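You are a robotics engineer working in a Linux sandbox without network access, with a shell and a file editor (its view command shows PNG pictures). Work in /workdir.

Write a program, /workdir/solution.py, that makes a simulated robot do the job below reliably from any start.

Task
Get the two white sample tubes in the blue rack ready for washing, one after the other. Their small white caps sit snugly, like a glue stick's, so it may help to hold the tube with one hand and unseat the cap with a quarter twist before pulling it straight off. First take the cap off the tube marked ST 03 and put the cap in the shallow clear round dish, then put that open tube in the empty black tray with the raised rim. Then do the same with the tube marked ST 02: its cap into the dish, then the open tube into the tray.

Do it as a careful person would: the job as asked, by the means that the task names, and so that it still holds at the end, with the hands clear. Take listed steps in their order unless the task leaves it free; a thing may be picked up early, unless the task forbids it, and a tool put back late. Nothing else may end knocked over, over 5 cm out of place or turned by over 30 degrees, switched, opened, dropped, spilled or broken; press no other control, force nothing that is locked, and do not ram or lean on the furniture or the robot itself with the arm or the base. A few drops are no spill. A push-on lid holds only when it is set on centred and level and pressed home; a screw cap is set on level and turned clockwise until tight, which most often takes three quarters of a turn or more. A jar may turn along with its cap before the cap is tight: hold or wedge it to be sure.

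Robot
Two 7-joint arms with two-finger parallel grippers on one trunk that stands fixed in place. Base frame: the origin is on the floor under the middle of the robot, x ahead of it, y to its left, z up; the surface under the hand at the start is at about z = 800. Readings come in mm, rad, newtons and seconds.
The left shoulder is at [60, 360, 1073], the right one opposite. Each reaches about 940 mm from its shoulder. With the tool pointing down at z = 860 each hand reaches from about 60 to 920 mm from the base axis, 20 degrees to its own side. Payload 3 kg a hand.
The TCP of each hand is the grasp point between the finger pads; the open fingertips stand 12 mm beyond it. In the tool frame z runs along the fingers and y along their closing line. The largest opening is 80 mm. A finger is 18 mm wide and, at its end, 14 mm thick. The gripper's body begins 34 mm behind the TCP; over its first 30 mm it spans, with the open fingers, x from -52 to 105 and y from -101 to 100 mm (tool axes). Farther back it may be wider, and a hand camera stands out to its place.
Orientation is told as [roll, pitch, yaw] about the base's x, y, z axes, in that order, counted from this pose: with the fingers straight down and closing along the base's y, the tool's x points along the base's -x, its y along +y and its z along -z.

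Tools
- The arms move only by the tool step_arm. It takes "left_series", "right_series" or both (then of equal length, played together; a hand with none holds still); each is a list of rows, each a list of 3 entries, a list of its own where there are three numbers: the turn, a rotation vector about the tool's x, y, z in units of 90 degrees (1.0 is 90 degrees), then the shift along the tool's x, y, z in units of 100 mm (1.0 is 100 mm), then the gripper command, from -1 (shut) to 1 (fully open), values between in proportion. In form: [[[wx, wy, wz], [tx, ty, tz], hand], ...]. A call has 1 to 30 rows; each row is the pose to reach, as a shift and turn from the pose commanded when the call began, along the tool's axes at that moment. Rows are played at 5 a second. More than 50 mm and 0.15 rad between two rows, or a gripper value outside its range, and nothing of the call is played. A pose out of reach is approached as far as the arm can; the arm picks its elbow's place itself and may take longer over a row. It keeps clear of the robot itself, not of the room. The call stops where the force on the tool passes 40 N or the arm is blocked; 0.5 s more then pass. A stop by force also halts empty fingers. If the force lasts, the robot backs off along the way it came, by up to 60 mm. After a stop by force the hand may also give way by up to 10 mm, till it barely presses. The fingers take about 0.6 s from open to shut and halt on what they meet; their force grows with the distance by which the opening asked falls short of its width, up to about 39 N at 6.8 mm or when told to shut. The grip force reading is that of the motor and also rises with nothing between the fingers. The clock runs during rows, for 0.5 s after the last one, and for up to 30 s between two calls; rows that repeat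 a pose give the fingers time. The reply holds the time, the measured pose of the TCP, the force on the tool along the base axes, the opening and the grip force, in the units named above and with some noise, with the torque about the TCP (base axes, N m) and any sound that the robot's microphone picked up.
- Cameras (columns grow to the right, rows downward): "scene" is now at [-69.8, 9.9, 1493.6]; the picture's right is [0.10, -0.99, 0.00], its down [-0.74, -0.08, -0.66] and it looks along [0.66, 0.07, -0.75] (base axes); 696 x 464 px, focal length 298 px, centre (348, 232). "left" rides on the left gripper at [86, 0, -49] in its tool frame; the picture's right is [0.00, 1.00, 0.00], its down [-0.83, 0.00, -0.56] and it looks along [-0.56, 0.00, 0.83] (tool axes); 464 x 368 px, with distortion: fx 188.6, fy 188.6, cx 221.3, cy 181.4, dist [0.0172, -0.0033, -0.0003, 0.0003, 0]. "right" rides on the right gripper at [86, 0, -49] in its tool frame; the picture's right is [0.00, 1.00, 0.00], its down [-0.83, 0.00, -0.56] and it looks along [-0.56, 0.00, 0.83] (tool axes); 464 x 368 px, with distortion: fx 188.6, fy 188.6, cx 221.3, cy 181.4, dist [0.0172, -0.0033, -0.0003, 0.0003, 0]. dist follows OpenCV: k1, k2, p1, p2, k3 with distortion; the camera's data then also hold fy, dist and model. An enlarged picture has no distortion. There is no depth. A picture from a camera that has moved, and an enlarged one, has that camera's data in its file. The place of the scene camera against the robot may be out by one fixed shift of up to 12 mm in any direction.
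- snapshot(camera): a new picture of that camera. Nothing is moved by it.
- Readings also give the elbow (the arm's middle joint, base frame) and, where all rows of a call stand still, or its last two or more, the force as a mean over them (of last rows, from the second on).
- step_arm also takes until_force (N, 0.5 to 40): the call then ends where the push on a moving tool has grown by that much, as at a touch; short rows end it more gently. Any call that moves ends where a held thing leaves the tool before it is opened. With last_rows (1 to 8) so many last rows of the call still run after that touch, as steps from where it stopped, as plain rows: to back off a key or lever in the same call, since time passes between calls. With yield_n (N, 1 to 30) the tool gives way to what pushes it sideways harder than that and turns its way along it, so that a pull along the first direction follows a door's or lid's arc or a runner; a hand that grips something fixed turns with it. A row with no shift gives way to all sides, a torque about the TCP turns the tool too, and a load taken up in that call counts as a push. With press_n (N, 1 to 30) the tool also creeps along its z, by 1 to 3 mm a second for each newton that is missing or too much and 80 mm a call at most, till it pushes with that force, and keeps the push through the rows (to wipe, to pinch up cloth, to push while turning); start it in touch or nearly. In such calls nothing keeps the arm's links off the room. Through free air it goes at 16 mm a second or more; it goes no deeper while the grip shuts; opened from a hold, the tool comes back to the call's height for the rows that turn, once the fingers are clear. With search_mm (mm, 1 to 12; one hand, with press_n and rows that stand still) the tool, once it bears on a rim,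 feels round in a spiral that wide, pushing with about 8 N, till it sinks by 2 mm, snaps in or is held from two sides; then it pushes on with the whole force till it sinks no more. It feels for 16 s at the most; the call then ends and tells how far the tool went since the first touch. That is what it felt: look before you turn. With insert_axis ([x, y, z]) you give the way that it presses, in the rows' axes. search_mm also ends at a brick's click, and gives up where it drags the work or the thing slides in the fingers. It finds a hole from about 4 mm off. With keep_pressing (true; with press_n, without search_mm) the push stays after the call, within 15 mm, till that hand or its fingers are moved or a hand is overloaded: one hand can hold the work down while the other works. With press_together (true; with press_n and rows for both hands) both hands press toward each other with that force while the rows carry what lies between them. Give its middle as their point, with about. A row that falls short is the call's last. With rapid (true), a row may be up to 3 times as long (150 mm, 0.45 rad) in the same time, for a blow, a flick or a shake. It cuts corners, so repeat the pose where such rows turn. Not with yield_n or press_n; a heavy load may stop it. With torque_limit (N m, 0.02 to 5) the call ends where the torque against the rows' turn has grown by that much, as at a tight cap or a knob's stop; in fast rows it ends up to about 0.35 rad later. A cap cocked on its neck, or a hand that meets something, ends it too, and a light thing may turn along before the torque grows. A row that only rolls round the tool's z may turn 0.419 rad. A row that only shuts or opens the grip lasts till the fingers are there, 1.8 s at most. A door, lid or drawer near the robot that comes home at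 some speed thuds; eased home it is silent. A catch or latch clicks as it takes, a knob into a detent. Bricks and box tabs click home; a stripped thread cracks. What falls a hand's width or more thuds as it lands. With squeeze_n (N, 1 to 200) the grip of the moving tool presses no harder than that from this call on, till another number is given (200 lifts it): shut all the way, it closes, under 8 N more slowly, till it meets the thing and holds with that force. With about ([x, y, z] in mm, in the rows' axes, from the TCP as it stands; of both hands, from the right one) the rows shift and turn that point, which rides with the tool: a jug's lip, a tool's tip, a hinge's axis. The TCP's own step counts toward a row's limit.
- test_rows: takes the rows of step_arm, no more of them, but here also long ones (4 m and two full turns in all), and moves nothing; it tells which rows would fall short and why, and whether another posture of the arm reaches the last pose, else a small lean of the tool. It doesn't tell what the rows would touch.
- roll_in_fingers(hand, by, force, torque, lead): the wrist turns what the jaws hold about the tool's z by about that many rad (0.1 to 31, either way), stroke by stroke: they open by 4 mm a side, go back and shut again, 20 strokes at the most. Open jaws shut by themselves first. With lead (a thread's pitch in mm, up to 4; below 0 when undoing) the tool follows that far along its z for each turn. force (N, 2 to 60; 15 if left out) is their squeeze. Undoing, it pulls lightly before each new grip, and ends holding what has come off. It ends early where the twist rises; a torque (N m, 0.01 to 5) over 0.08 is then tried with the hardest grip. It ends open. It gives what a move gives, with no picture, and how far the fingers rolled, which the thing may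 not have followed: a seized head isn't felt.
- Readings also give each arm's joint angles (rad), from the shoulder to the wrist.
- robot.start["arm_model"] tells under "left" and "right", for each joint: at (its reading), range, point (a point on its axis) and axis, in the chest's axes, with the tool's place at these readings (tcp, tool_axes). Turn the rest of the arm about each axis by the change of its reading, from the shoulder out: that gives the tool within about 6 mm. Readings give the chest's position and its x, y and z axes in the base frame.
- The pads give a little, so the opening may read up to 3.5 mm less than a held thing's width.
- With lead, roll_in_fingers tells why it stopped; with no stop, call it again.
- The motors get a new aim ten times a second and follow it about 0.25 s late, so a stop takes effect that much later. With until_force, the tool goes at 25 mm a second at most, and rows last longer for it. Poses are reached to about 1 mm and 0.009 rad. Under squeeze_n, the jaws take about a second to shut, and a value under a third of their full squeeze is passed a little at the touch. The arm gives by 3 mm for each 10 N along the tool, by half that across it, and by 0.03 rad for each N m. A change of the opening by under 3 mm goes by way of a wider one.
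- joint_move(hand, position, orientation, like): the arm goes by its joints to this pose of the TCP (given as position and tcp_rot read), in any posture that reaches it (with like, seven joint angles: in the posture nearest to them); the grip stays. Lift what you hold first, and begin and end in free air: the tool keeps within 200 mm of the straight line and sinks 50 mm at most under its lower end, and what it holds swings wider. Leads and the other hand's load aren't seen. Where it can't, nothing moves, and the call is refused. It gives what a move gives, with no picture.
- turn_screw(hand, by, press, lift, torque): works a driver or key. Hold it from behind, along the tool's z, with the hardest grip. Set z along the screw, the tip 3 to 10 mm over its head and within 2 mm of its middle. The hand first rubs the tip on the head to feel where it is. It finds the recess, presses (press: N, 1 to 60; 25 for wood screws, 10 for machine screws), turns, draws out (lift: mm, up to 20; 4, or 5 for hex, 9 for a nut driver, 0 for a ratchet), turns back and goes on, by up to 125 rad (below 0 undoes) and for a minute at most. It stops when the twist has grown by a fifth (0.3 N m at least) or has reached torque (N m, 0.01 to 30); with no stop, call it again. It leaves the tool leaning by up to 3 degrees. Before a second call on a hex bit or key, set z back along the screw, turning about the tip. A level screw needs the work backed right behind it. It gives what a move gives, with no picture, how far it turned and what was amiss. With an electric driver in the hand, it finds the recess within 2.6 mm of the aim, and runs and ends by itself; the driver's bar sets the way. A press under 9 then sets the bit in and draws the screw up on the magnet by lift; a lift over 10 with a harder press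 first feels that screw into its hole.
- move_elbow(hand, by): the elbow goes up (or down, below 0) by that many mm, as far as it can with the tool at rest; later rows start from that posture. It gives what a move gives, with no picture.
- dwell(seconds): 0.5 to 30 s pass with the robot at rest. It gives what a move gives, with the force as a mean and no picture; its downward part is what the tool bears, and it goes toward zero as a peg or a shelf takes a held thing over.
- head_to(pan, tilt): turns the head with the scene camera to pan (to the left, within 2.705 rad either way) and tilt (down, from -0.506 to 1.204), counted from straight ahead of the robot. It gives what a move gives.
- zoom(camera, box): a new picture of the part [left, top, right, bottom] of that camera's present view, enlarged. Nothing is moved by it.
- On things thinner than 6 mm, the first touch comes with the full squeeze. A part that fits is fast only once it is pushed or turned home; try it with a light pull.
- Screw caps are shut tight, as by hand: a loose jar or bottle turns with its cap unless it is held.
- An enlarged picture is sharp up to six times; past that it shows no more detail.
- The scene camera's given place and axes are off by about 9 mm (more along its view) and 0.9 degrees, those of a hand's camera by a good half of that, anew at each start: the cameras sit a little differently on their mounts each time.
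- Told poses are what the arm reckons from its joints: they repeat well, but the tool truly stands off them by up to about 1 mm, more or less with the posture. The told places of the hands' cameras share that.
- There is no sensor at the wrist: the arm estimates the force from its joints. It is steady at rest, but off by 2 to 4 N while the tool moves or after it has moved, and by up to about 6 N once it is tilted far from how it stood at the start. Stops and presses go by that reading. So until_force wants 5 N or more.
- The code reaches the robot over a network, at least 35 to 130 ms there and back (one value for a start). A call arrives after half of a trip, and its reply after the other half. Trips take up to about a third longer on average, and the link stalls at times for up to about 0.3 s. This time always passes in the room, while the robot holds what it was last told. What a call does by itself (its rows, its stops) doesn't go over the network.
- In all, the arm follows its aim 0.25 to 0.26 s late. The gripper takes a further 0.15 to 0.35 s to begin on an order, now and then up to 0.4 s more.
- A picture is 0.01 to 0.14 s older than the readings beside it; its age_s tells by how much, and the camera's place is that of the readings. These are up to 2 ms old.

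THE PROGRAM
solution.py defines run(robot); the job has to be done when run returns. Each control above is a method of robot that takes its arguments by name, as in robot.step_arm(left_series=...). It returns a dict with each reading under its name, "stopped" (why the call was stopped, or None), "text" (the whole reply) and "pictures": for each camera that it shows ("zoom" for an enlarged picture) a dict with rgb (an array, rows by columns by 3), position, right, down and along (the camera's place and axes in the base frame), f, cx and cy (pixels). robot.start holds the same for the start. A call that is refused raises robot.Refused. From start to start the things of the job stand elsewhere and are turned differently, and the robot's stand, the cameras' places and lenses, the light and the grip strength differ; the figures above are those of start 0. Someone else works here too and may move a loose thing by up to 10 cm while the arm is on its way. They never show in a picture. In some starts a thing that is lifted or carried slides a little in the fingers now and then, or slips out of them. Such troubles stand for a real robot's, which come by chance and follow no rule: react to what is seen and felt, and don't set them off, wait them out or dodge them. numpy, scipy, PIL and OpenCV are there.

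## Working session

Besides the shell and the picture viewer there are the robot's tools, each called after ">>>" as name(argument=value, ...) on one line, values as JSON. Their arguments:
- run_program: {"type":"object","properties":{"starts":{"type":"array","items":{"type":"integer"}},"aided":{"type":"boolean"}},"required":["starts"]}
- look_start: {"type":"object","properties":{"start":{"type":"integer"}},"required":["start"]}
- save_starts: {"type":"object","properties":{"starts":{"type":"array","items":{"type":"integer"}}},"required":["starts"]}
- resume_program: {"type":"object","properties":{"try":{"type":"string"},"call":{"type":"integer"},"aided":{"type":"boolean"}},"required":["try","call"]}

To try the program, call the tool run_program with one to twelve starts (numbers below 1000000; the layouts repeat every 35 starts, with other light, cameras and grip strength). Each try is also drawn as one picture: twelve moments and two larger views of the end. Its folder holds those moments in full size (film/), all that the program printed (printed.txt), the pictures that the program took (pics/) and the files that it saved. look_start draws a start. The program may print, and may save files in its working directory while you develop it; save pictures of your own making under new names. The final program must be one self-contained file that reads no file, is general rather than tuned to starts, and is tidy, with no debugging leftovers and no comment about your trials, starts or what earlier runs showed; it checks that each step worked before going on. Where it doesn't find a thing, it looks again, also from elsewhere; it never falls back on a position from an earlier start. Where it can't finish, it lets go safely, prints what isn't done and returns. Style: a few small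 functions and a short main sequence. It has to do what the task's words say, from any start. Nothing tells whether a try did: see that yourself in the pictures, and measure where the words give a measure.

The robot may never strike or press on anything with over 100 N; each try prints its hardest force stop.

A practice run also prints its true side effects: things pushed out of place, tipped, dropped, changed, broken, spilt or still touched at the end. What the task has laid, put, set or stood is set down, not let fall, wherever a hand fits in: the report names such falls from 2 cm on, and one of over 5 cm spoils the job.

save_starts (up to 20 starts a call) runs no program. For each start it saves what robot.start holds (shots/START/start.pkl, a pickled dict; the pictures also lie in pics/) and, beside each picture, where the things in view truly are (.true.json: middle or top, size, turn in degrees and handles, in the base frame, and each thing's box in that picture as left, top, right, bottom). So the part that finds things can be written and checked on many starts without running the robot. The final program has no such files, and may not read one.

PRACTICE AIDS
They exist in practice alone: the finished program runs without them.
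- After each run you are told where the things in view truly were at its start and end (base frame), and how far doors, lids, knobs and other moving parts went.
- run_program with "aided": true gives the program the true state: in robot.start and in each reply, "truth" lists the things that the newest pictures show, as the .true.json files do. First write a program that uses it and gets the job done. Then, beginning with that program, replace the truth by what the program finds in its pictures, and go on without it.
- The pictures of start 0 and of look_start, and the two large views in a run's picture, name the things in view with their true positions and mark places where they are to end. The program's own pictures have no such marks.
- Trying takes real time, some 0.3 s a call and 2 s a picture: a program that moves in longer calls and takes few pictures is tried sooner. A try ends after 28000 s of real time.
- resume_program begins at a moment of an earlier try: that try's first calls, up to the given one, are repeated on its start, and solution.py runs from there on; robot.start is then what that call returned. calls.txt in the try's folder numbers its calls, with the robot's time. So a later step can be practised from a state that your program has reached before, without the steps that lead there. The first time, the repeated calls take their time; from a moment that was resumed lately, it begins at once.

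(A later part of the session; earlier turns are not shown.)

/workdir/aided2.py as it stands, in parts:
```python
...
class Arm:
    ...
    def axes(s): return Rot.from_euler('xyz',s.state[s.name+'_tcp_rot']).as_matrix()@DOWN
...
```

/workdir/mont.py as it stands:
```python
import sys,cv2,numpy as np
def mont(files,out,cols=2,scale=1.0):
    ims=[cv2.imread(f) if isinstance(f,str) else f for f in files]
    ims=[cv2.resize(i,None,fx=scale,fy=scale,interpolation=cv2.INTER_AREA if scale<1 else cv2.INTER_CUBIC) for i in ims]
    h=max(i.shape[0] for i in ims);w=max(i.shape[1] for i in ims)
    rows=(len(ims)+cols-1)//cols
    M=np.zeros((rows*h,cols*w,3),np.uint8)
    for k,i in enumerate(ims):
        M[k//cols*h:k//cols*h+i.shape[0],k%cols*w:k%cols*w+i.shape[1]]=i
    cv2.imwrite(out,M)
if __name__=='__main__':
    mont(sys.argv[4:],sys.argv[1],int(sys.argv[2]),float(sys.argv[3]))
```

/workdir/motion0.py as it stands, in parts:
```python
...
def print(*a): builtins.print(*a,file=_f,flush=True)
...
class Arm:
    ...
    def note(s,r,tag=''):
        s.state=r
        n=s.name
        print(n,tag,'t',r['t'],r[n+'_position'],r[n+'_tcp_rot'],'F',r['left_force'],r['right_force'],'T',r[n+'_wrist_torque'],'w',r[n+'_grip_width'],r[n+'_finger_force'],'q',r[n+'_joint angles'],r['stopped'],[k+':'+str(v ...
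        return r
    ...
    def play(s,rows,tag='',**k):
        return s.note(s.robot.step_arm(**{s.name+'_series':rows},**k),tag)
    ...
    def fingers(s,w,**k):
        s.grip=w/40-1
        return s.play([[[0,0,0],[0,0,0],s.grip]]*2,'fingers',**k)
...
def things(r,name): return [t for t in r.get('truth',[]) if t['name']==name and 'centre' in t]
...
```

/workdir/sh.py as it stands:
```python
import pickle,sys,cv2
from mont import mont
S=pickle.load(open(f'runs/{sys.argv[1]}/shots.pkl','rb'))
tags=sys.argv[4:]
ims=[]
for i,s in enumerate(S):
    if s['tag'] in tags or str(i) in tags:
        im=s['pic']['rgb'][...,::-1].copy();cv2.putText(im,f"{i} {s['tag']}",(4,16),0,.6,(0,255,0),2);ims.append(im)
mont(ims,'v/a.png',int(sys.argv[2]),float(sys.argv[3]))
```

```bash
cd /workdir && grep CAP runs/017_start5/log.txt; grep right runs/017_start5/log.txt | cut -c1-200
```

```text
   CAP open31 [([701.0, -358.0, 820.0], 5), ([686.0, -150.0, 995.0], 0)] [702.6, -353.9, 815.7] 31.6 69.0
   CAP shut [([704.0, -355.0, 819.0], 1), ([686.0, -150.0, 995.0], 0)] [702.6, -353.9, 815.7] 21.4 70.5
   CAP open31 [([701.0, -358.0, 819.0], 5), ([686.0, -150.0, 995.0], 0)] [702.6, -353.9, 815.6] 31.6 72.1
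   CAP open40 [([698.0, -360.0, 819.0], 2), ([686.0, -150.0, 995.0], 0)] [702.6, -353.9, 815.6] 37.8 73.5
   CAP shut [([704.0, -355.0, 819.0], 1), ([686.0, -150.0, 995.0], 0)] [702.6, -353.9, 815.6] 21.4 75.4
   CAP open40 [([698.0, -360.0, 819.0], 1), ([686.0, -150.0, 995.0], 0)] [702.6, -353.9, 815.5] 37.8 76.8
right  t 67.6 [702.7, -354.2, 815.8] [-0.002, 0.003, -0.805] F [-0.5, 1.0, 0.7] [-0.1, 0.2, 0.5] T [-0.02, -0.2, -0.11] w 21.4 26.8 q [-0.208, 0.658, 0.229, 1.838, -0.222, 0.674, 0.955] None []
right fingers t 69.0 [702.6, -353.9, 815.7] [-0.002, 0.003, -0.805] F [-1.0, 1.7, 0.6] [-0.3, 0.2, -0.1] T [0.12, -0.24, -0.01] w 31.6 0.0 q [-0.208, 0.658, 0.229, 1.838, -0.222, 0.674, 0.955] None []
right fingers t 70.5 [702.6, -353.9, 815.7] [-0.002, 0.003, -0.805] F [-1.0, 1.6, 0.4] [-0.1, 0.4, 0.0] T [0.09, -0.19, -0.03] w 21.4 26.6 q [-0.208, 0.658, 0.229, 1.838, -0.222, 0.674, 0.955] None []
right fingers t 72.1 [702.6, -353.9, 815.6] [-0.002, 0.003, -0.805] F [-0.7, 1.8, 0.3] [-0.2, 0.3, -0.2] T [0.1, -0.2, -0.04] w 31.6 0.0 q [-0.208, 0.658, 0.229, 1.838, -0.222, 0.674, 0.955] None []
right fingers t 73.5 [702.6, -353.9, 815.6] [-0.002, 0.003, -0.805] F [-1.5, 1.5, 0.4] [-0.8, 0.7, -0.5] T [0.07, -0.28, -0.05] w 37.8 0.0 q [-0.208, 0.658, 0.229, 1.838, -0.222, 0.674, 0.955] None []
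right fingers t 75.4 [702.6, -353.9, 815.6] [0.002, 0.0, -0.804] F [-0.2, 0.9, 0.8] [-0.5, 0.8, -0.5] T [0.01, -0.18, -0.13] w 21.4 27.0 q [-0.208, 0.656, 0.227, 1.843, -0.223, 0.665, 0.955] None []
right fingers t 76.8 [702.6, -353.9, 815.5] [0.002, 0.0, -0.804] F [0.1, 0.9, 0.4] [-0.7, 0.8, -0.2] T [-0.01, -0.15, -0.16] w 37.8 0.1 q [-0.208, 0.656, 0.227, 1.843, -0.223, 0.665, 0.955] None []
```

```bash
cd /workdir && cat motion0.py > solution.py && cat >> solution.py <<'E'
def cap(r,tag): print('   CAP',tag,[(t['centre'],t['tilt']) for t in things(r,'tube cap')],r.get('right_position'),r.get('right_grip_width'),r.get('t'))
def run(robot):
    R=Arm(robot,'right');R.grip=-1
    R.note(robot.dwell(seconds=0.5))
    robot.zoom(camera='right',box=[170,225,290,320])
    cap(R.fingers(34),'open34')
    robot.zoom(camera='right',box=[170,225,290,320])
    g=R.grip
    Z=[0,0,0]
    cap(R.play([[Z,[0,0,z/100],g] for z in (-10,0,-10,0,-10,0,0)]),'bob')
    cap(R.play([[Z,[0,0,z/100],g] for z in (-10,0,-10,0,-10,0,0)],rapid=True),'bob rapid')
    cap(R.play([[Z,[0,y/100,-.02],g] for y in (-4,4,-4,4,-4,4,0)],rapid=True),'side rapid')
    cap(R.play([[[0,0,w],Z,g] for w in (-.1,.1,-.1,.1,0)],rapid=True),'roll rapid')
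    robot.zoom(camera='right',box=[170,225,290,320])
    for i in range(8): cap(robot.dwell(seconds=3),'dwell')
E
```

```text
(no output)
```

>>> resume_program(try="016_start5", call=46, aided=true)

```text
start 5: the program ran to its end; ended at 106 s after 17 calls; force stops 0; side effects: none; picture: runs/018_start5/film.png
truly, at the start (base frame, mm): sample tube middle [684.0, -214.0, 903.0], turned -105.0 degrees; petri dish middle [693.0, -343.0, 807.0], turned -116.0 degrees; black tube tray top [498.0, -14.0, 802.0], turned 9.0 degrees; sample tube middle [684.0, -148.0, 903.0], turned -80.0 degrees; tube cap middle [684.0, -148.0, 995.0], turned -80.0 degrees; tube cap middle [684.0, -214.0, 995.0], turned -105.0 degrees; black tube tray middle [498.0, -14.0, 812.0], turned 9.0 degrees; blue tube rack middle [680.0, -115.0, 819.0], turned -90.0 degrees
truly, at the end (base frame, mm): sample tube middle [684.0, -215.0, 903.0], turned -103.0 degrees; petri dish middle [696.0, -346.0, 807.0], turned -114.0 degrees; black tube tray top [498.0, -14.0, 802.0], turned 9.0 degrees; sample tube middle [686.0, -150.0, 903.0], turned -80.0 degrees; tube cap middle [700.0, -359.0, 813.0], turned 179.0 degrees; grey rock core middle [695.0, -551.0, 809.0], turned -90.0 degrees; white core tray middle [695.0, -590.0, 806.0], turned -90.0 degrees; brown rock core middle [695.0, -591.0, 809.0], turned -90.0 degrees; blue tube rack middle [681.0, -117.0, 819.0], turned -90.0 degrees; tube cap middle [686.0, -150.0, 995.0], turned -80.0 degrees; cream rock core middle [695.0, -631.0, 809.0], turned -90.0 degrees; vacuum seal tester middle [950.0, -470.0, 868.0], turned -90.0 degrees; tester lid middle [1000.0, -470.0, 945.0], turned to -0.0 degrees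 (shut 0.0, open 100.0); black tube tray middle [498.0, -14.0, 812.0], turned 9.0 degrees; crust crumb middle [707.0, 365.0, 804.0], turned -38.0 degrees; crust crumb middle [655.0, 552.0, 803.0], turned -69.0 degrees
truly, parts that move: tester power switch turns from 0 (shut) to 18 (open) degrees: -0 at the start, -0 to -0 on the way, -0 at the end; green test button slides from 0 (shut) to 4 (open) mm: -0 at the start, -0 to -0 on the way, -0 at the end; tester lid turns from 0 (shut) to 100 (open) degrees: -0 at the start, -0 to -0 on the way, -0 at the end
```

```bash
cd /workdir && grep CAP runs/018_start5/log.txt; ls runs/018_start5/pics | tail; python mont.py v/a.png 3 1 $(ls runs/018_start5/pics/*zoom*.png | tail -3)
```

```text
   CAP open34 [([700.0, -359.0, 820.0], 5), ([686.0, -150.0, 995.0], 0)] [702.7, -353.8, 815.7] 34.3 69.2
   CAP bob [([699.0, -359.0, 819.0], 5), ([686.0, -150.0, 995.0], 0)] [702.6, -353.8, 815.4] 34.3 71.3
   CAP bob rapid [([699.0, -359.0, 819.0], 5), ([686.0, -150.0, 995.0], 0)] [702.6, -353.9, 815.4] 34.3 73.4
   CAP side rapid [([700.0, -359.0, 821.0], 5), ([686.0, -150.0, 995.0], 0)] [702.9, -353.8, 817.8] 34.3 75.4
   CAP roll rapid [([700.0, -358.0, 822.0], 5), ([686.0, -150.0, 995.0], 0)] [702.8, -352.9, 818.0] 34.3 77.0
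   CAP dwell [([700.0, -360.0, 822.0], 5), ([686.0, -150.0, 995.0], 0)] [702.6, -354.3, 817.9] 34.3 80.8
   CAP dwell [([700.0, -360.0, 822.0], 5), ([686.0, -150.0, 995.0], 0)] [702.6, -354.3, 817.9] 34.3 84.4
   CAP dwell [([700.0, -360.0, 821.0], 1), ([686.0, -150.0, 995.0], 0)] [702.6, -354.3, 817.9] 34.3 88.0
   CAP dwell [([700.0, -360.0, 821.0], 1), ([686.0, -150.0, 995.0], 0)] [702.6, -354.3, 817.9] 34.3 91.7
   CAP dwell [([700.0, -360.0, 821.0], 1), ([686.0, -150.0, 995.0], 0)] [702.6, -354.3, 817.9] 34.3 95.3
   CAP dwell [([700.0, -359.0, 813.0], 0), ([686.0, -150.0, 995.0], 0)] [702.6, -354.3, 817.9] 34.3 99.0
   CAP dwell [([700.0, -359.0, 813.0], 0), ([686.0, -150.0, 995.0], 0)] [702.6, -354.3, 817.9] 34.3 102.6
   CAP dwell [([700.0, -359.0, 813.0], 0), ([686.0, -150.0, 995.0], 0)] [702.6, -354.3, 817.9] 34.3 106.2
062_zoom.json
062_zoom.png
064_zoom.json
064_zoom.png
070_zoom.json
070_zoom.png
```

View /workdir/v/a.png

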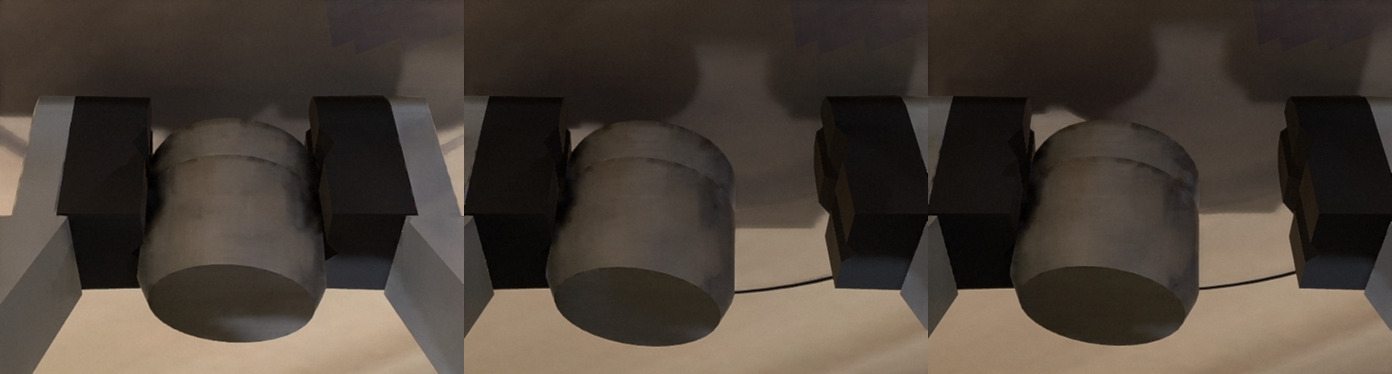

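```bash
cd /workdir && python - <<'E'
import pickle,cv2,numpy as np
from mont import mont
ims=[]
for s in range(0,8):
    d=pickle.load(open(f'shots/{s}/start.pkl','rb'))
    for c in('left','right'):
        ims.append(d['pictures'][c]['rgb'][225:330,90:355,::-1].copy())
mont(ims,'v/a.png',3,1.9)
p=d['pictures']['left'];print({k:v for k,v in p.items() if k!='rgb'})
S=pickle.load(open('runs/016_start5/shots.pkl','rb'))
print([(i,s['tag']) for i,s in enumerate(S)][:26]);print({k:(v if k!='rgb' else v.shape) for k,v in S[6]['pic'].items()});print(S[6]['truth'][:2])
E
```

```text
{'position': array([ 413.6,  148.5, 1261.9]), 'right': array([-1.3e-03,  1.0e+00,  9.0e-04]), 'down': array([8.257e-01, 4.000e-04, 5.642e-01]), 'along': array([ 0.5642,  0.0015, -0.8257]), 'f': 188.6, 'cx': 221.3, 'cy': 181.4, 'fy': 188.6, 'dist': array([ 0.0172, -0.0033, -0.0003,  0.0003,  0.    ]), 'model': 'radial', 'age_s': 0.024}
[(0, 'over'), (1, 'tile'), (2, 'tile'), (3, 'measure'), (4, 'measure'), (5, 'pre'), (6, 'prez'), (7, 'at'), (8, 'held'), (9, 'opened'), (10, 'open tube'), (11, 'over2'), (12, 'dish'), (13, 'dishz'), (14, 'dish low'), (15, 'dish at'), (16, 'dish after'), (17, 'pre2'), (18, 'lifted'), (19, 'tray'), (20, 'tray scene'), (21, 'tray low'), (22, 'tray at'), (23, 'tray after'), (24, 'measure'), (25, 'measure')]
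{'position': array([ 509.2, -213.4, 1005.8]), 'right': array([-2.2e-03, -1.0e+00, -3.0e-04]), 'down': array([-0.5632,  0.0015, -0.8263]), 'along': array([ 0.8263, -0.0016, -0.5632]), 'f': 339.0, 'cx': 232.5, 'cy': 325.5, 'age_s': 0.102, 'rgb': (374, 464, 3)}
[{'name': 'sample tube', 'centre': [684.0, -214.0, 903.0], 'size': [41.0, 41.0, 190.0], 'yaw': -105.0, 'tilt': 0, 'foot_top_z': [808.0, 998.0]}, {'name': 'petri dish', 'centre': [693.0, -343.0, 807.0], 'size': [88.0, 88.0, 14.0], 'yaw': -116.0, 'tilt': 0, 'foot_top_z': [800.0, 814.0]}]
```

View /workdir/v/a.png

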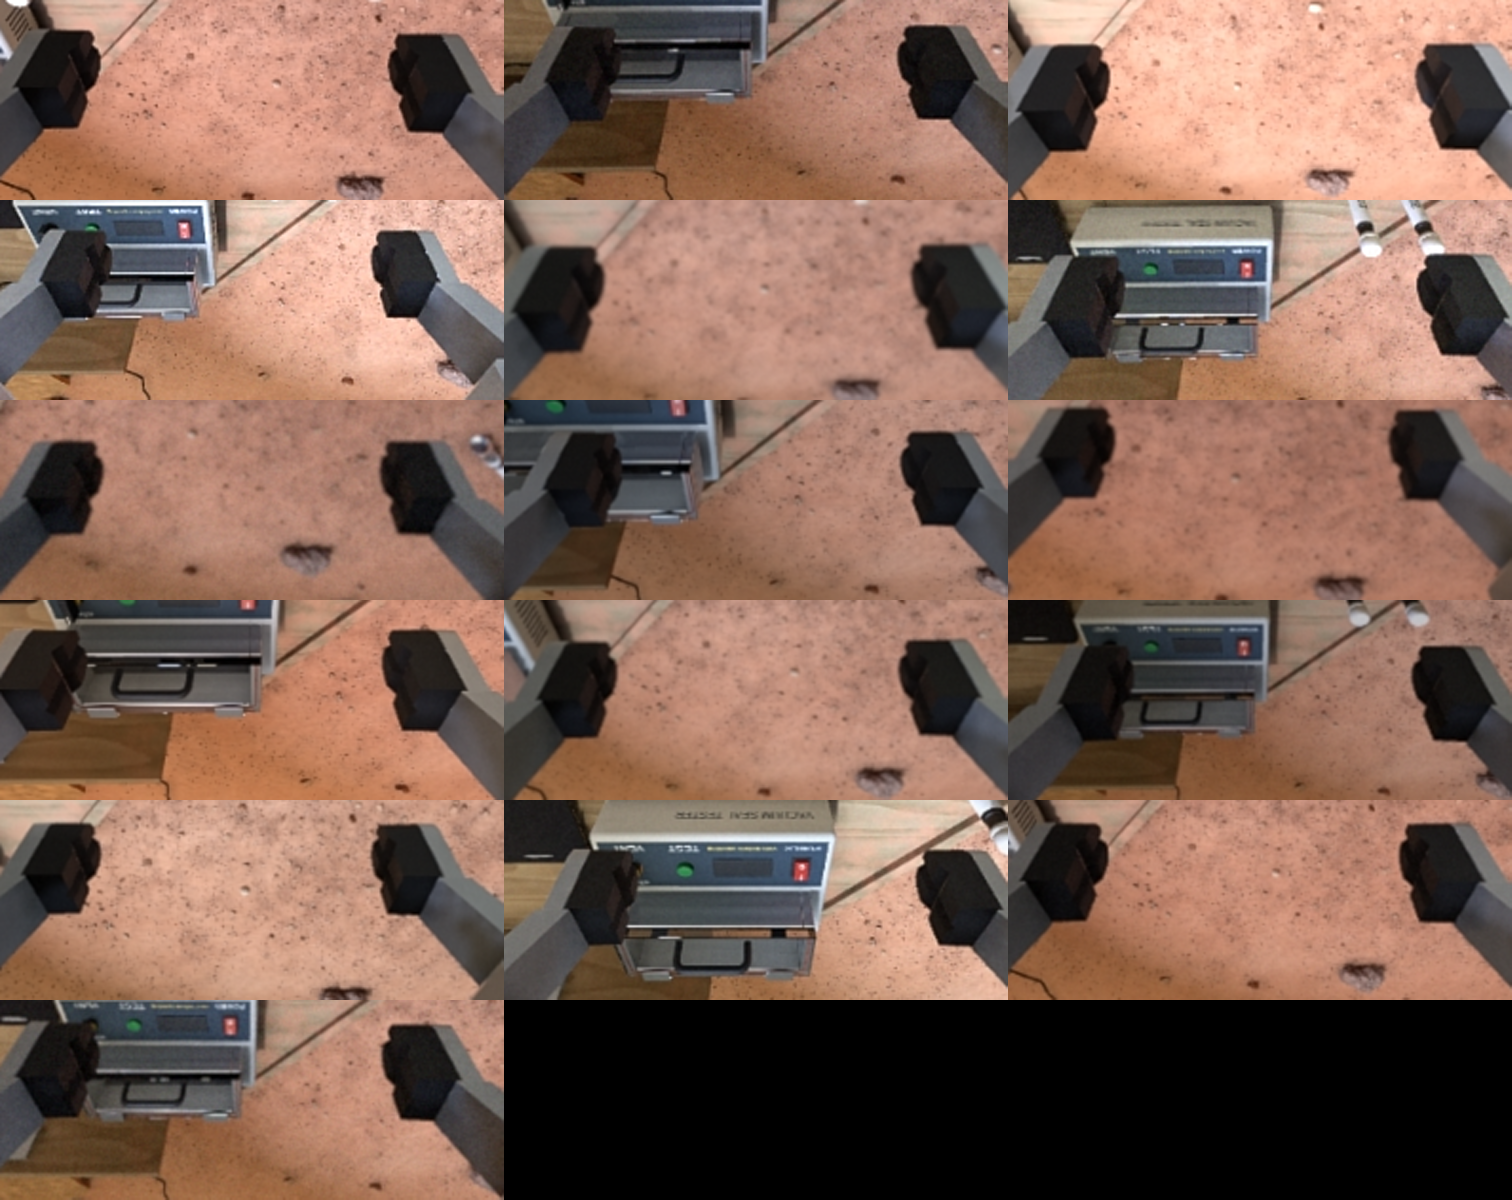

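```bash
cd /workdir && cat > data.py <<'E'
import pickle,glob,numpy as np,cv2
from mont import mont
def shots(pat,*tags):
    for f in sorted(glob.glob(f'runs/{pat}/shots.pkl')):
        for i,s in enumerate(pickle.load(open(f,'rb'))):
            if s['tag'] in tags:
                s['run']=f.split('/')[1];s['i']=i;s['start']=int(s['run'].split('start')[1]);yield s
def true(s,name): return [t for t in s['truth'] if t['name']==name and 'centre' in t and 'size' in t]
def label(im,t):
    im=np.ascontiguousarray(im[...,::-1] if im.ndim==3 else np.dstack([im]*3)).astype(np.uint8);cv2.putText(im,t,(4,14),0,.5,(0,255,0),1);return im
E
python - <<'E'
from data import *
ims=[label(s['pic']['rgb'][:330,60:400],s['run']+s['tag']) for s in shots('016*','pre','pre2') if s['i'] in(5,38)]
mont(ims[:12],'v/a.png',4,1.1)
E
```

```text
(no output)
```

View /workdir/v/a.png

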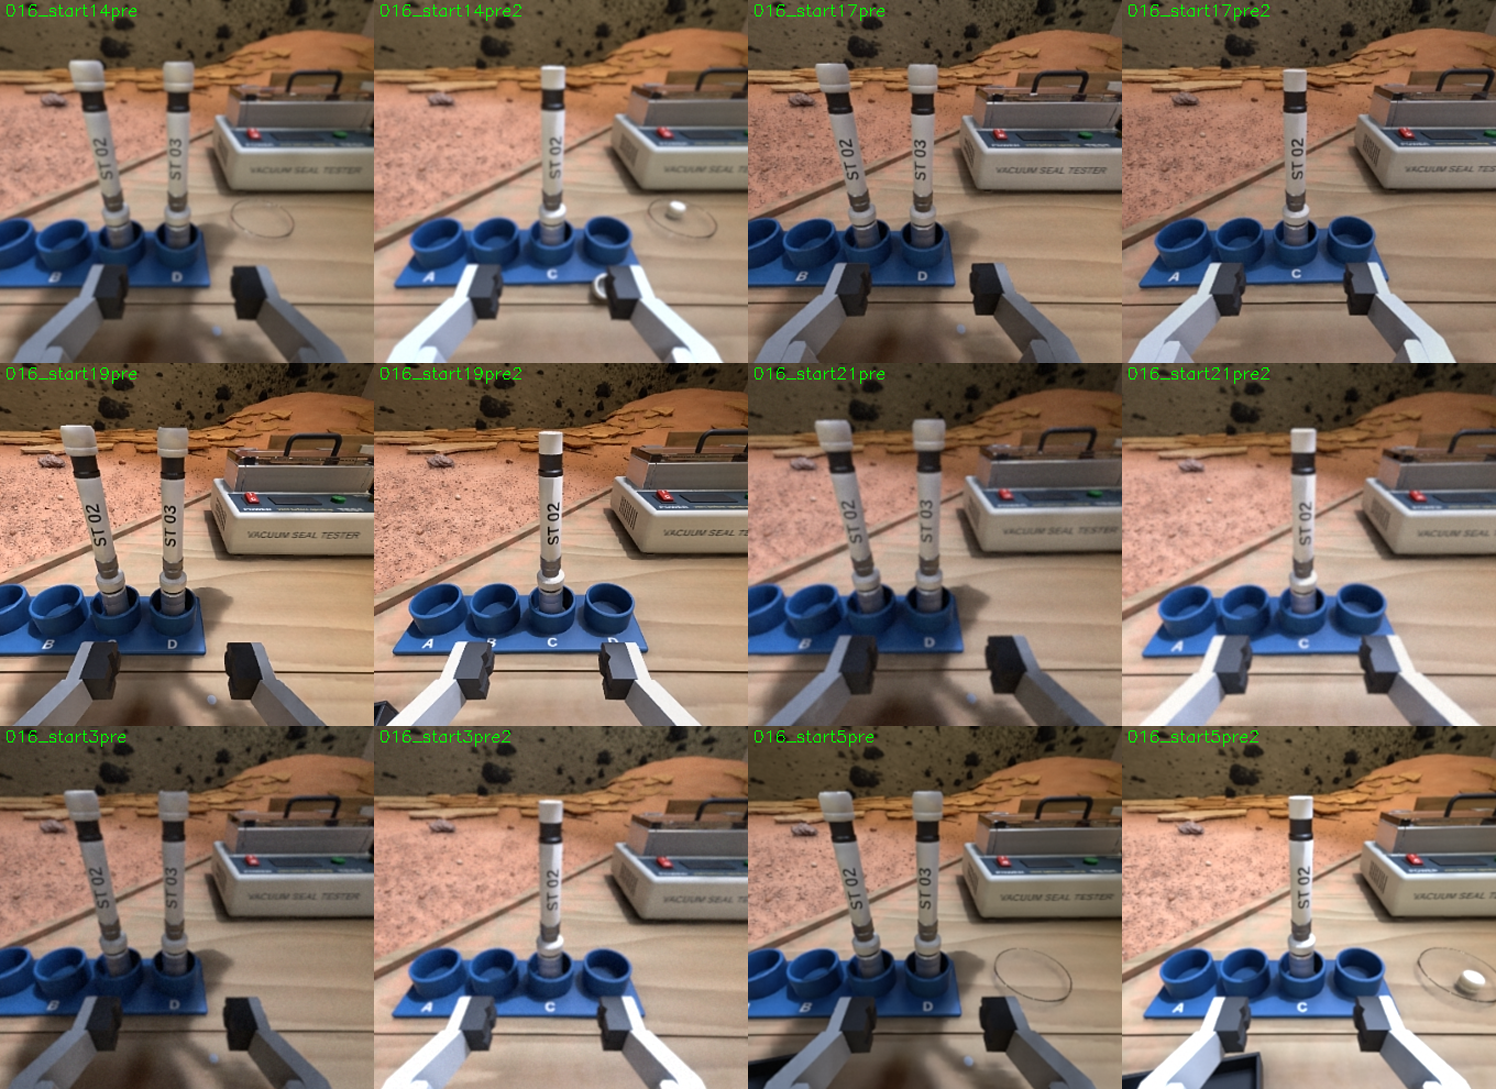

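```bash
cd /workdir && cat > vis.py <<'E'
import cv2
import numpy as np
from scipy import ndimage
from scipy.spatial.transform import Rotation

def grid(*axes):
    return np.stack(np.meshgrid(*axes, indexing="ij"), -1).astype(float)

def points(*axes):
    return grid(*axes).reshape(-1, len(axes))

def pixels(pic, spots):
    ray = spots - pic["position"]
    depth = np.maximum(ray @ pic["along"], 1e-3)
    x, y = ray @ pic["right"] / depth, ray @ pic["down"] / depth
    k1, k2 = pic.get("dist", (0, 0))[:2]
    r2 = np.minimum(x * x + y * y, 4)
    scale = pic["f"] * (1 + k1 * r2 + k2 * r2 * r2)
    return x * scale + pic["cx"], y * scale + pic["cy"]

def shades(pic, spots):
    """Log brightness and warmth (red over blue) of the picture at points in space; NaN outside it."""
    if "layers" not in pic:
        red, green, blue = np.log(cv2.GaussianBlur(np.float32(pic["rgb"]), (0, 0), 0.6) + 8).transpose(2, 0, 1)
        pic["layers"] = (red + green + blue) / 3, red - blue
    u, v = pixels(pic, spots)
    return [ndimage.map_coordinates(layer, [v - .5, u - .5], order=1, cval=np.nan) for layer in pic["layers"]]

def vote(step, unit):
    return np.nan_to_num(np.tanh(step / unit)).mean(-1)

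def search(score, middle, reach, step, rounds=3):
    """Coarse-to-fine search for the parameters that score best."""
    reach, step = np.array(reach, float), np.array(step, float)
    for _ in range(rounds):
        trials = middle + points(*[np.arange(-r, r + s / 2, s) for r, s in zip(reach, step)])
        scores = score(trials)
        middle, reach, step = trials[scores.argmax()], np.minimum(reach, 1.5 * step), step / 2
    return middle, scores.max()

def mirrored(spots):
    return np.r_[spots, spots * [1, -1, 1]]
E
cat > t1.py <<'E'
from data import *
from vis import *
from scipy.spatial.transform import Rotation as Rot
import json
# overlay of pad model on zoom pictures
ims=[]
for s in shots('016_start[35]','dish after','pre2'):
    if s['i']>20: continue
    w=31.5 if s['tag']=='dish after' else 50
    p=s['pic'];K=6
    im=cv2.resize(p['rgb'],None,fx=K,fy=K,interpolation=cv2.INTER_CUBIC)
    P=mirrored(points([-9,9],[w/2,w/2+10],[-6,12]))
    u,v=pixels(p,s['pos']+P@s['axes'].T)
    for a,b in zip(u,v): cv2.circle(im,(int(a*K),int(b*K)),3,(255,0,0),-1)
    ims.append(label(im[225*K:315*K,110*K:335*K],s['run']))
    print(s['axes'].T@(p['position']-s['pos']),s['axes'].T@p['along'])
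mont(ims,'v/a.png',2,.55)
E
python t1.py
```

```text
[ 85.39962933  -0.19945833 -49.72900086] [-5.62754277e-01  5.31543886e-05  8.26577692e-01]
[ 85.68690252   0.60822837 -49.23133956] [-0.56193063  0.00114383  0.82719099]
[ 86.34213389   0.49942086 -49.1573646 ] [-5.61779150e-01  4.28797992e-04  8.27301543e-01]
[ 85.20980118   0.57918261 -48.48189694] [-0.56566695  0.0008735   0.82468799]
```

View /workdir/v/a.png

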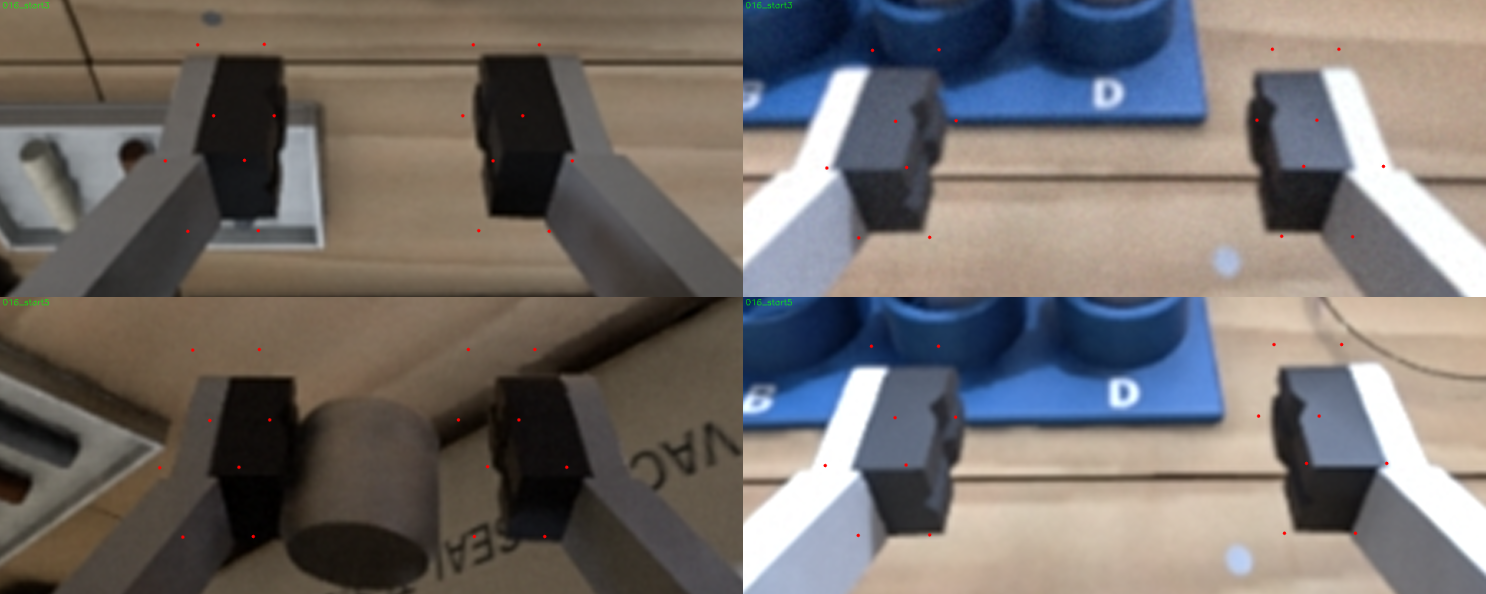

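```bash
cd /workdir && cat > t2.py <<'E'
from data import *
from vis import *
import time
DOWN=np.diag([-1.,1,-1])
def pads(w,zt,zb,yi,yo,d):
    h=w/2
    E=[(points([8.75],h+np.r_[2,4,6,8],[zt]),[.6,0,.8]),(points([-8.75],h+np.r_[1.5,3.5,5.5],[zb]),[-.4,0,-.9]),
       (points([-8.75],[h+yi],[-4,-2,5,7]),[0,-1,0]),(points([8.75],[h+yo],[-3,1,5]),[0,1,0])]
    on=np.vstack([e for e,_ in E]);out=np.vstack([np.tile(n,(len(e),1)) for e,n in E])
    return mirrored(on+out*d),mirrored(on-out*d)
def calib(pic,pos,axes,w,par):
    o=np.zeros(3)
    for d,reach,step in((2,10,2),(.7,1.5,.5)):
        a,b=[pos+p@axes.T for p in pads(w,*par,d)]
        f=lambda T:vote(shades(pic,a-(T@axes.T)[:,None])[0]-shades(pic,b-(T@axes.T)[:,None])[0],1.0)
        o,s=search(f,o,[reach]*3,[step]*3,2)
    return o,s
if __name__=='__main__':
  D=[]
  for s in range(25):
    d=pickle.load(open(f'shots/{s}/start.pkl','rb'))
    for c in('left','right'):
        D.append((d['pictures'][c],np.array(d[c+'_position']),Rotation.from_euler('xyz',d[c+'_tcp_rot']).as_matrix()@DOWN,d[c+'_grip_width']))
  for par in [(9.5,-6,0,9.5),(10,-6,0,9.5),(9,-6,0,9.5),(9.5,-6,0,9),(9.5,-6,0,10),(9.5,-6,0,10.5),(10.5,-6,0,10),(11,-6,0,10)]:
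    t=time.time()
    R=[calib(*x,par) for x in D];O=np.array([r[0] for r in R]);S=np.array([r[1] for r in R])
    print(par,O.mean(0).round(2),O.std(0).round(2),np.abs(O).max(0),S.mean().round(3),S.min().round(2),(time.time()-t)/50)
E
python t2.py
```

```text
(9.5, -6, 0, 9.5) [-0.2  -0.22 -0.22] [4.12 3.31 5.06] [ 8.5   7.   13.25] 0.749 0.57 0.013925142288208008
(10, -6, 0, 9.5) [-0.09 -0.24 -0.1 ] [4.13 3.32 5.06] [ 8.5  7.  13. ] 0.696 0.55 0.011086411476135254
(9, -6, 0, 9.5) [-0.26 -0.22 -0.42] [4.1  3.31 5.04] [ 8.5   7.   13.25] 0.779 0.57 0.010841159820556641
(9.5, -6, 0, 9) [-0.66 -0.22  0.05] [4.08 3.3  5.02] [ 8.75  7.   12.75] 0.756 0.59 0.011150288581848144
(9.5, -6, 0, 10) [ 0.32 -0.25 -0.55] [4.13 3.32 5.08] [ 8.   7.  13.5] 0.724 0.52 0.012024264335632324
(9.5, -6, 0, 10.5) [ 0.88 -0.28 -0.87] [4.18 3.36 5.14] [ 7.75  7.25 14.  ] 0.679 0.48 0.01192082405090332
(10.5, -6, 0, 10) [ 0.48 -0.25 -0.26] [4.18 3.34 5.1 ] [ 8.    7.25 13.  ] 0.607 0.49 0.011881718635559082
(11, -6, 0, 10) [ 0.34 -0.26 -0.24] [4.16 3.33 5.2 ] [ 8.    7.   12.25] 0.544 0.46 0.012113809585571289
```

```bash
cd /workdir && cat > t3.py <<'E'
from t2 import *
D=[]
for s in range(25):
    d=pickle.load(open(f'shots/{s}/start.pkl','rb'))
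    for c in('left','right'):
        D.append((d['pictures'][c],np.array(d[c+'_position']),Rotation.from_euler('xyz',d[c+'_tcp_rot']).as_matrix()@DOWN,d[c+'_grip_width']))
par=np.array([9,-6,0,9.25])
def ev(par):
    R=[calib(*x,par) for x in D];return np.array([r[0] for r in R]),np.array([r[1] for r in R])
best=ev(par)[1].mean()
for st in(.5,.5,.25):
  for k in range(4):
    for sg in(-1,1):
        q=par.copy();q[k]+=sg*st;s=ev(q)[1].mean()
        if s>best: best,par=s,q
O,S=ev(par);print(par,best,O.mean(0),O.std(0),np.sort(S).round(2)[:8]);print(np.linalg.norm(O,axis=1).round(0))
E
python t3.py; python sh.py 016_start3 2 1.7 prez
```

```text
[ 8.5  -6.    0.25  9.  ] 0.8069298 [-0.68 -0.22 -0.36] [4.06879589 3.30289267 4.98401445] [0.61 0.71 0.74 0.75 0.75 0.75 0.75 0.75]
[ 3.  4.  7. 10.  7.  6.  4.  3.  9.  8.  2.  6.  7.  8.  5.  4.  8.  8.
  1.  6.  8.  9.  7.  6.  7.  6.  5.  6.  3.  6.  7.  9.  9. 12.  7. 11.
  1.  4.  4.  6.  7. 11.  4.  6.  7. 15.  9. 14.  5.  7.]
```

View /workdir/v/a.png

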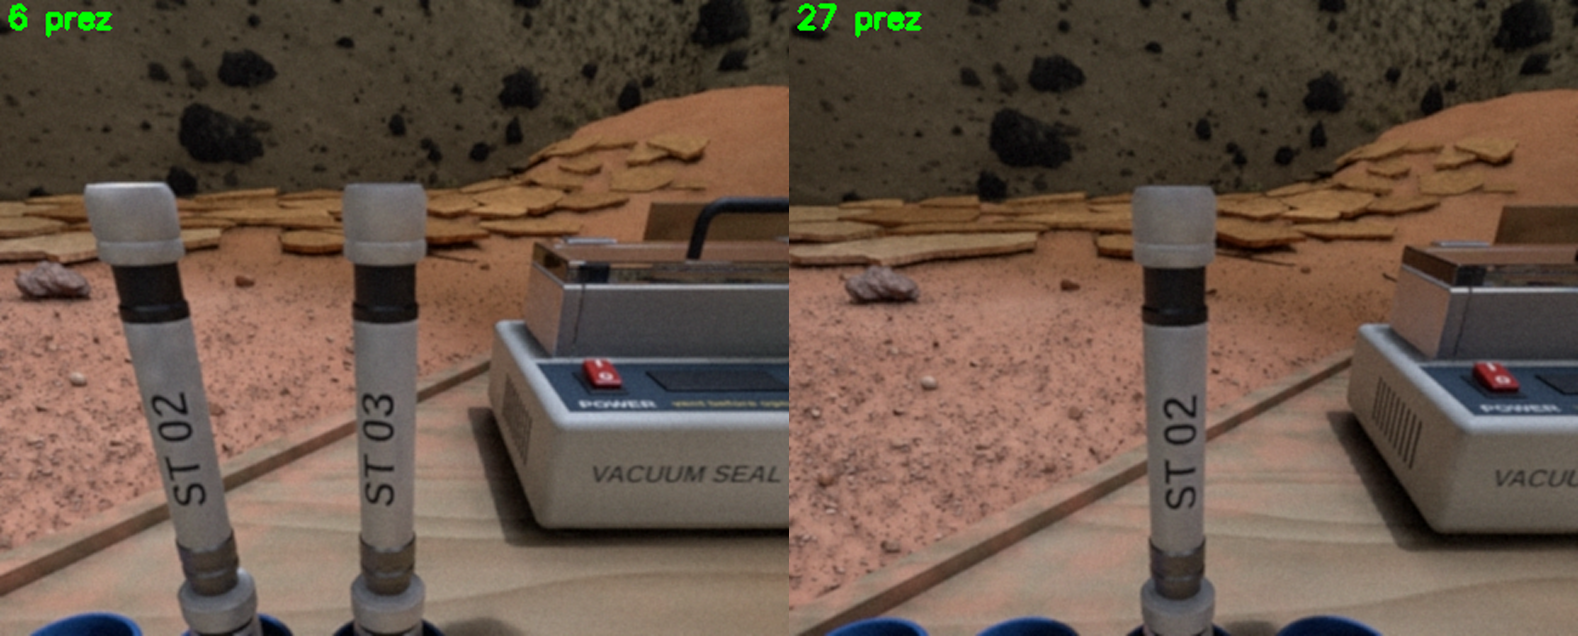

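```bash
cd /workdir && cat >> data.py <<'E'
_c={}
def fixed(s):
    import t2
    from scipy.spatial.transform import Rotation
    c=s['cam'];p=dict(s['pic'])
    if c=='scene': return p
    k=s['start'],c
    if k not in _c:
        d=pickle.load(open(f'shots/{s["start"]}/start.pkl','rb'))
        _c[k]=t2.calib(d['pictures'][c],np.array(d[c+'_position']),Rotation.from_euler('xyz',d[c+'_tcp_rot']).as_matrix()@t2.DOWN,d[c+'_grip_width'],(8.6,-6,.2,9.2))[0]
    p['position']=p['position']+s['axes']@_c[k];return p
E
cat > t4.py <<'E'
from data import *
from vis import *
ims=[]
for s in shots('0*','prez'):
    p=fixed(s)
    t=min([np.array(t['centre']) for t in true(s,'tube cap')],key=lambda c:np.linalg.norm(c-s['pos']-[125,0,70]))
    G=grid([t[0]-9.5],t[1]+np.arange(16,-16,-.25),np.arange(1010,860,-.25))[0].transpose(1,0,2)
    u,v=pixels(p,G);im=cv2.remap(p['rgb'],np.float32(u-.5),np.float32(v-.5),1)
    ims.append(label(im,str(s['start'])))
    z=np.arange(1010,860,-.25);g=np.gradient(np.nanmean(shades(p,G)[0][:,58:70],1))
    e=lambda a,b,sg:z[np.nanargmax(np.where((z>a)&(z<b),np.nan_to_num(sg*g),-9))]
    y=np.arange(16,-16,-.25);gy=np.gradient(shades(p,G)[0][104:128].mean(0))
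    print(s['run'],e(980,992,-1),e(965,975,1),e(892,903,-1),e(876,888,1),'y',y[gy.argmin()],y[gy.argmax()])
mont(ims[:12],'v/a.png',12,1)
E
python t4.py 2>/dev/null
```

```text
009_start0 984.75 970.25 893.5 885.75 y 5.0 -11.25
009_start0 985.25 970.75 894.5 885.0 y 5.25 -11.0
009_start14 985.0 970.75 893.5 885.0 y 7.0 -8.75
009_start14 985.0 970.5 893.75 885.25 y 7.75 -8.0
009_start5 985.25 970.75 894.0 884.75 y 8.25 -7.75
016_start14 984.5 970.5 893.0 884.25 y 7.25 -8.5
016_start14 984.5 970.75 893.25 885.25 y 7.0 -8.75
016_start17 984.5 970.25 893.0 884.0 y 8.75 -7.5
016_start17 984.25 970.0 893.0 884.25 y 8.75 -7.5
016_start19 987.5 972.5 897.25 878.0 y 8.75 -7.5
016_start19 987.0 972.25 896.5 877.0 y 8.5 -7.75
016_start21 986.75 972.5 895.75 876.75 y 8.0 -7.75
016_start21 986.25 972.0 895.25 876.25 y 7.5 -8.25
016_start3 984.5 970.25 893.0 884.25 y 7.25 -8.75
016_start3 984.75 970.25 893.25 884.25 y 6.75 -9.0
016_start5 985.25 971.0 894.25 884.5 y 8.25 -7.75
016_start5 985.0 970.75 893.5 884.5 y 8.25 -7.75
016_start6 984.5 970.25 893.25 884.5 y 8.25 -7.75
016_start6 984.5 970.0 893.25 884.5 y 8.5 -7.5
```

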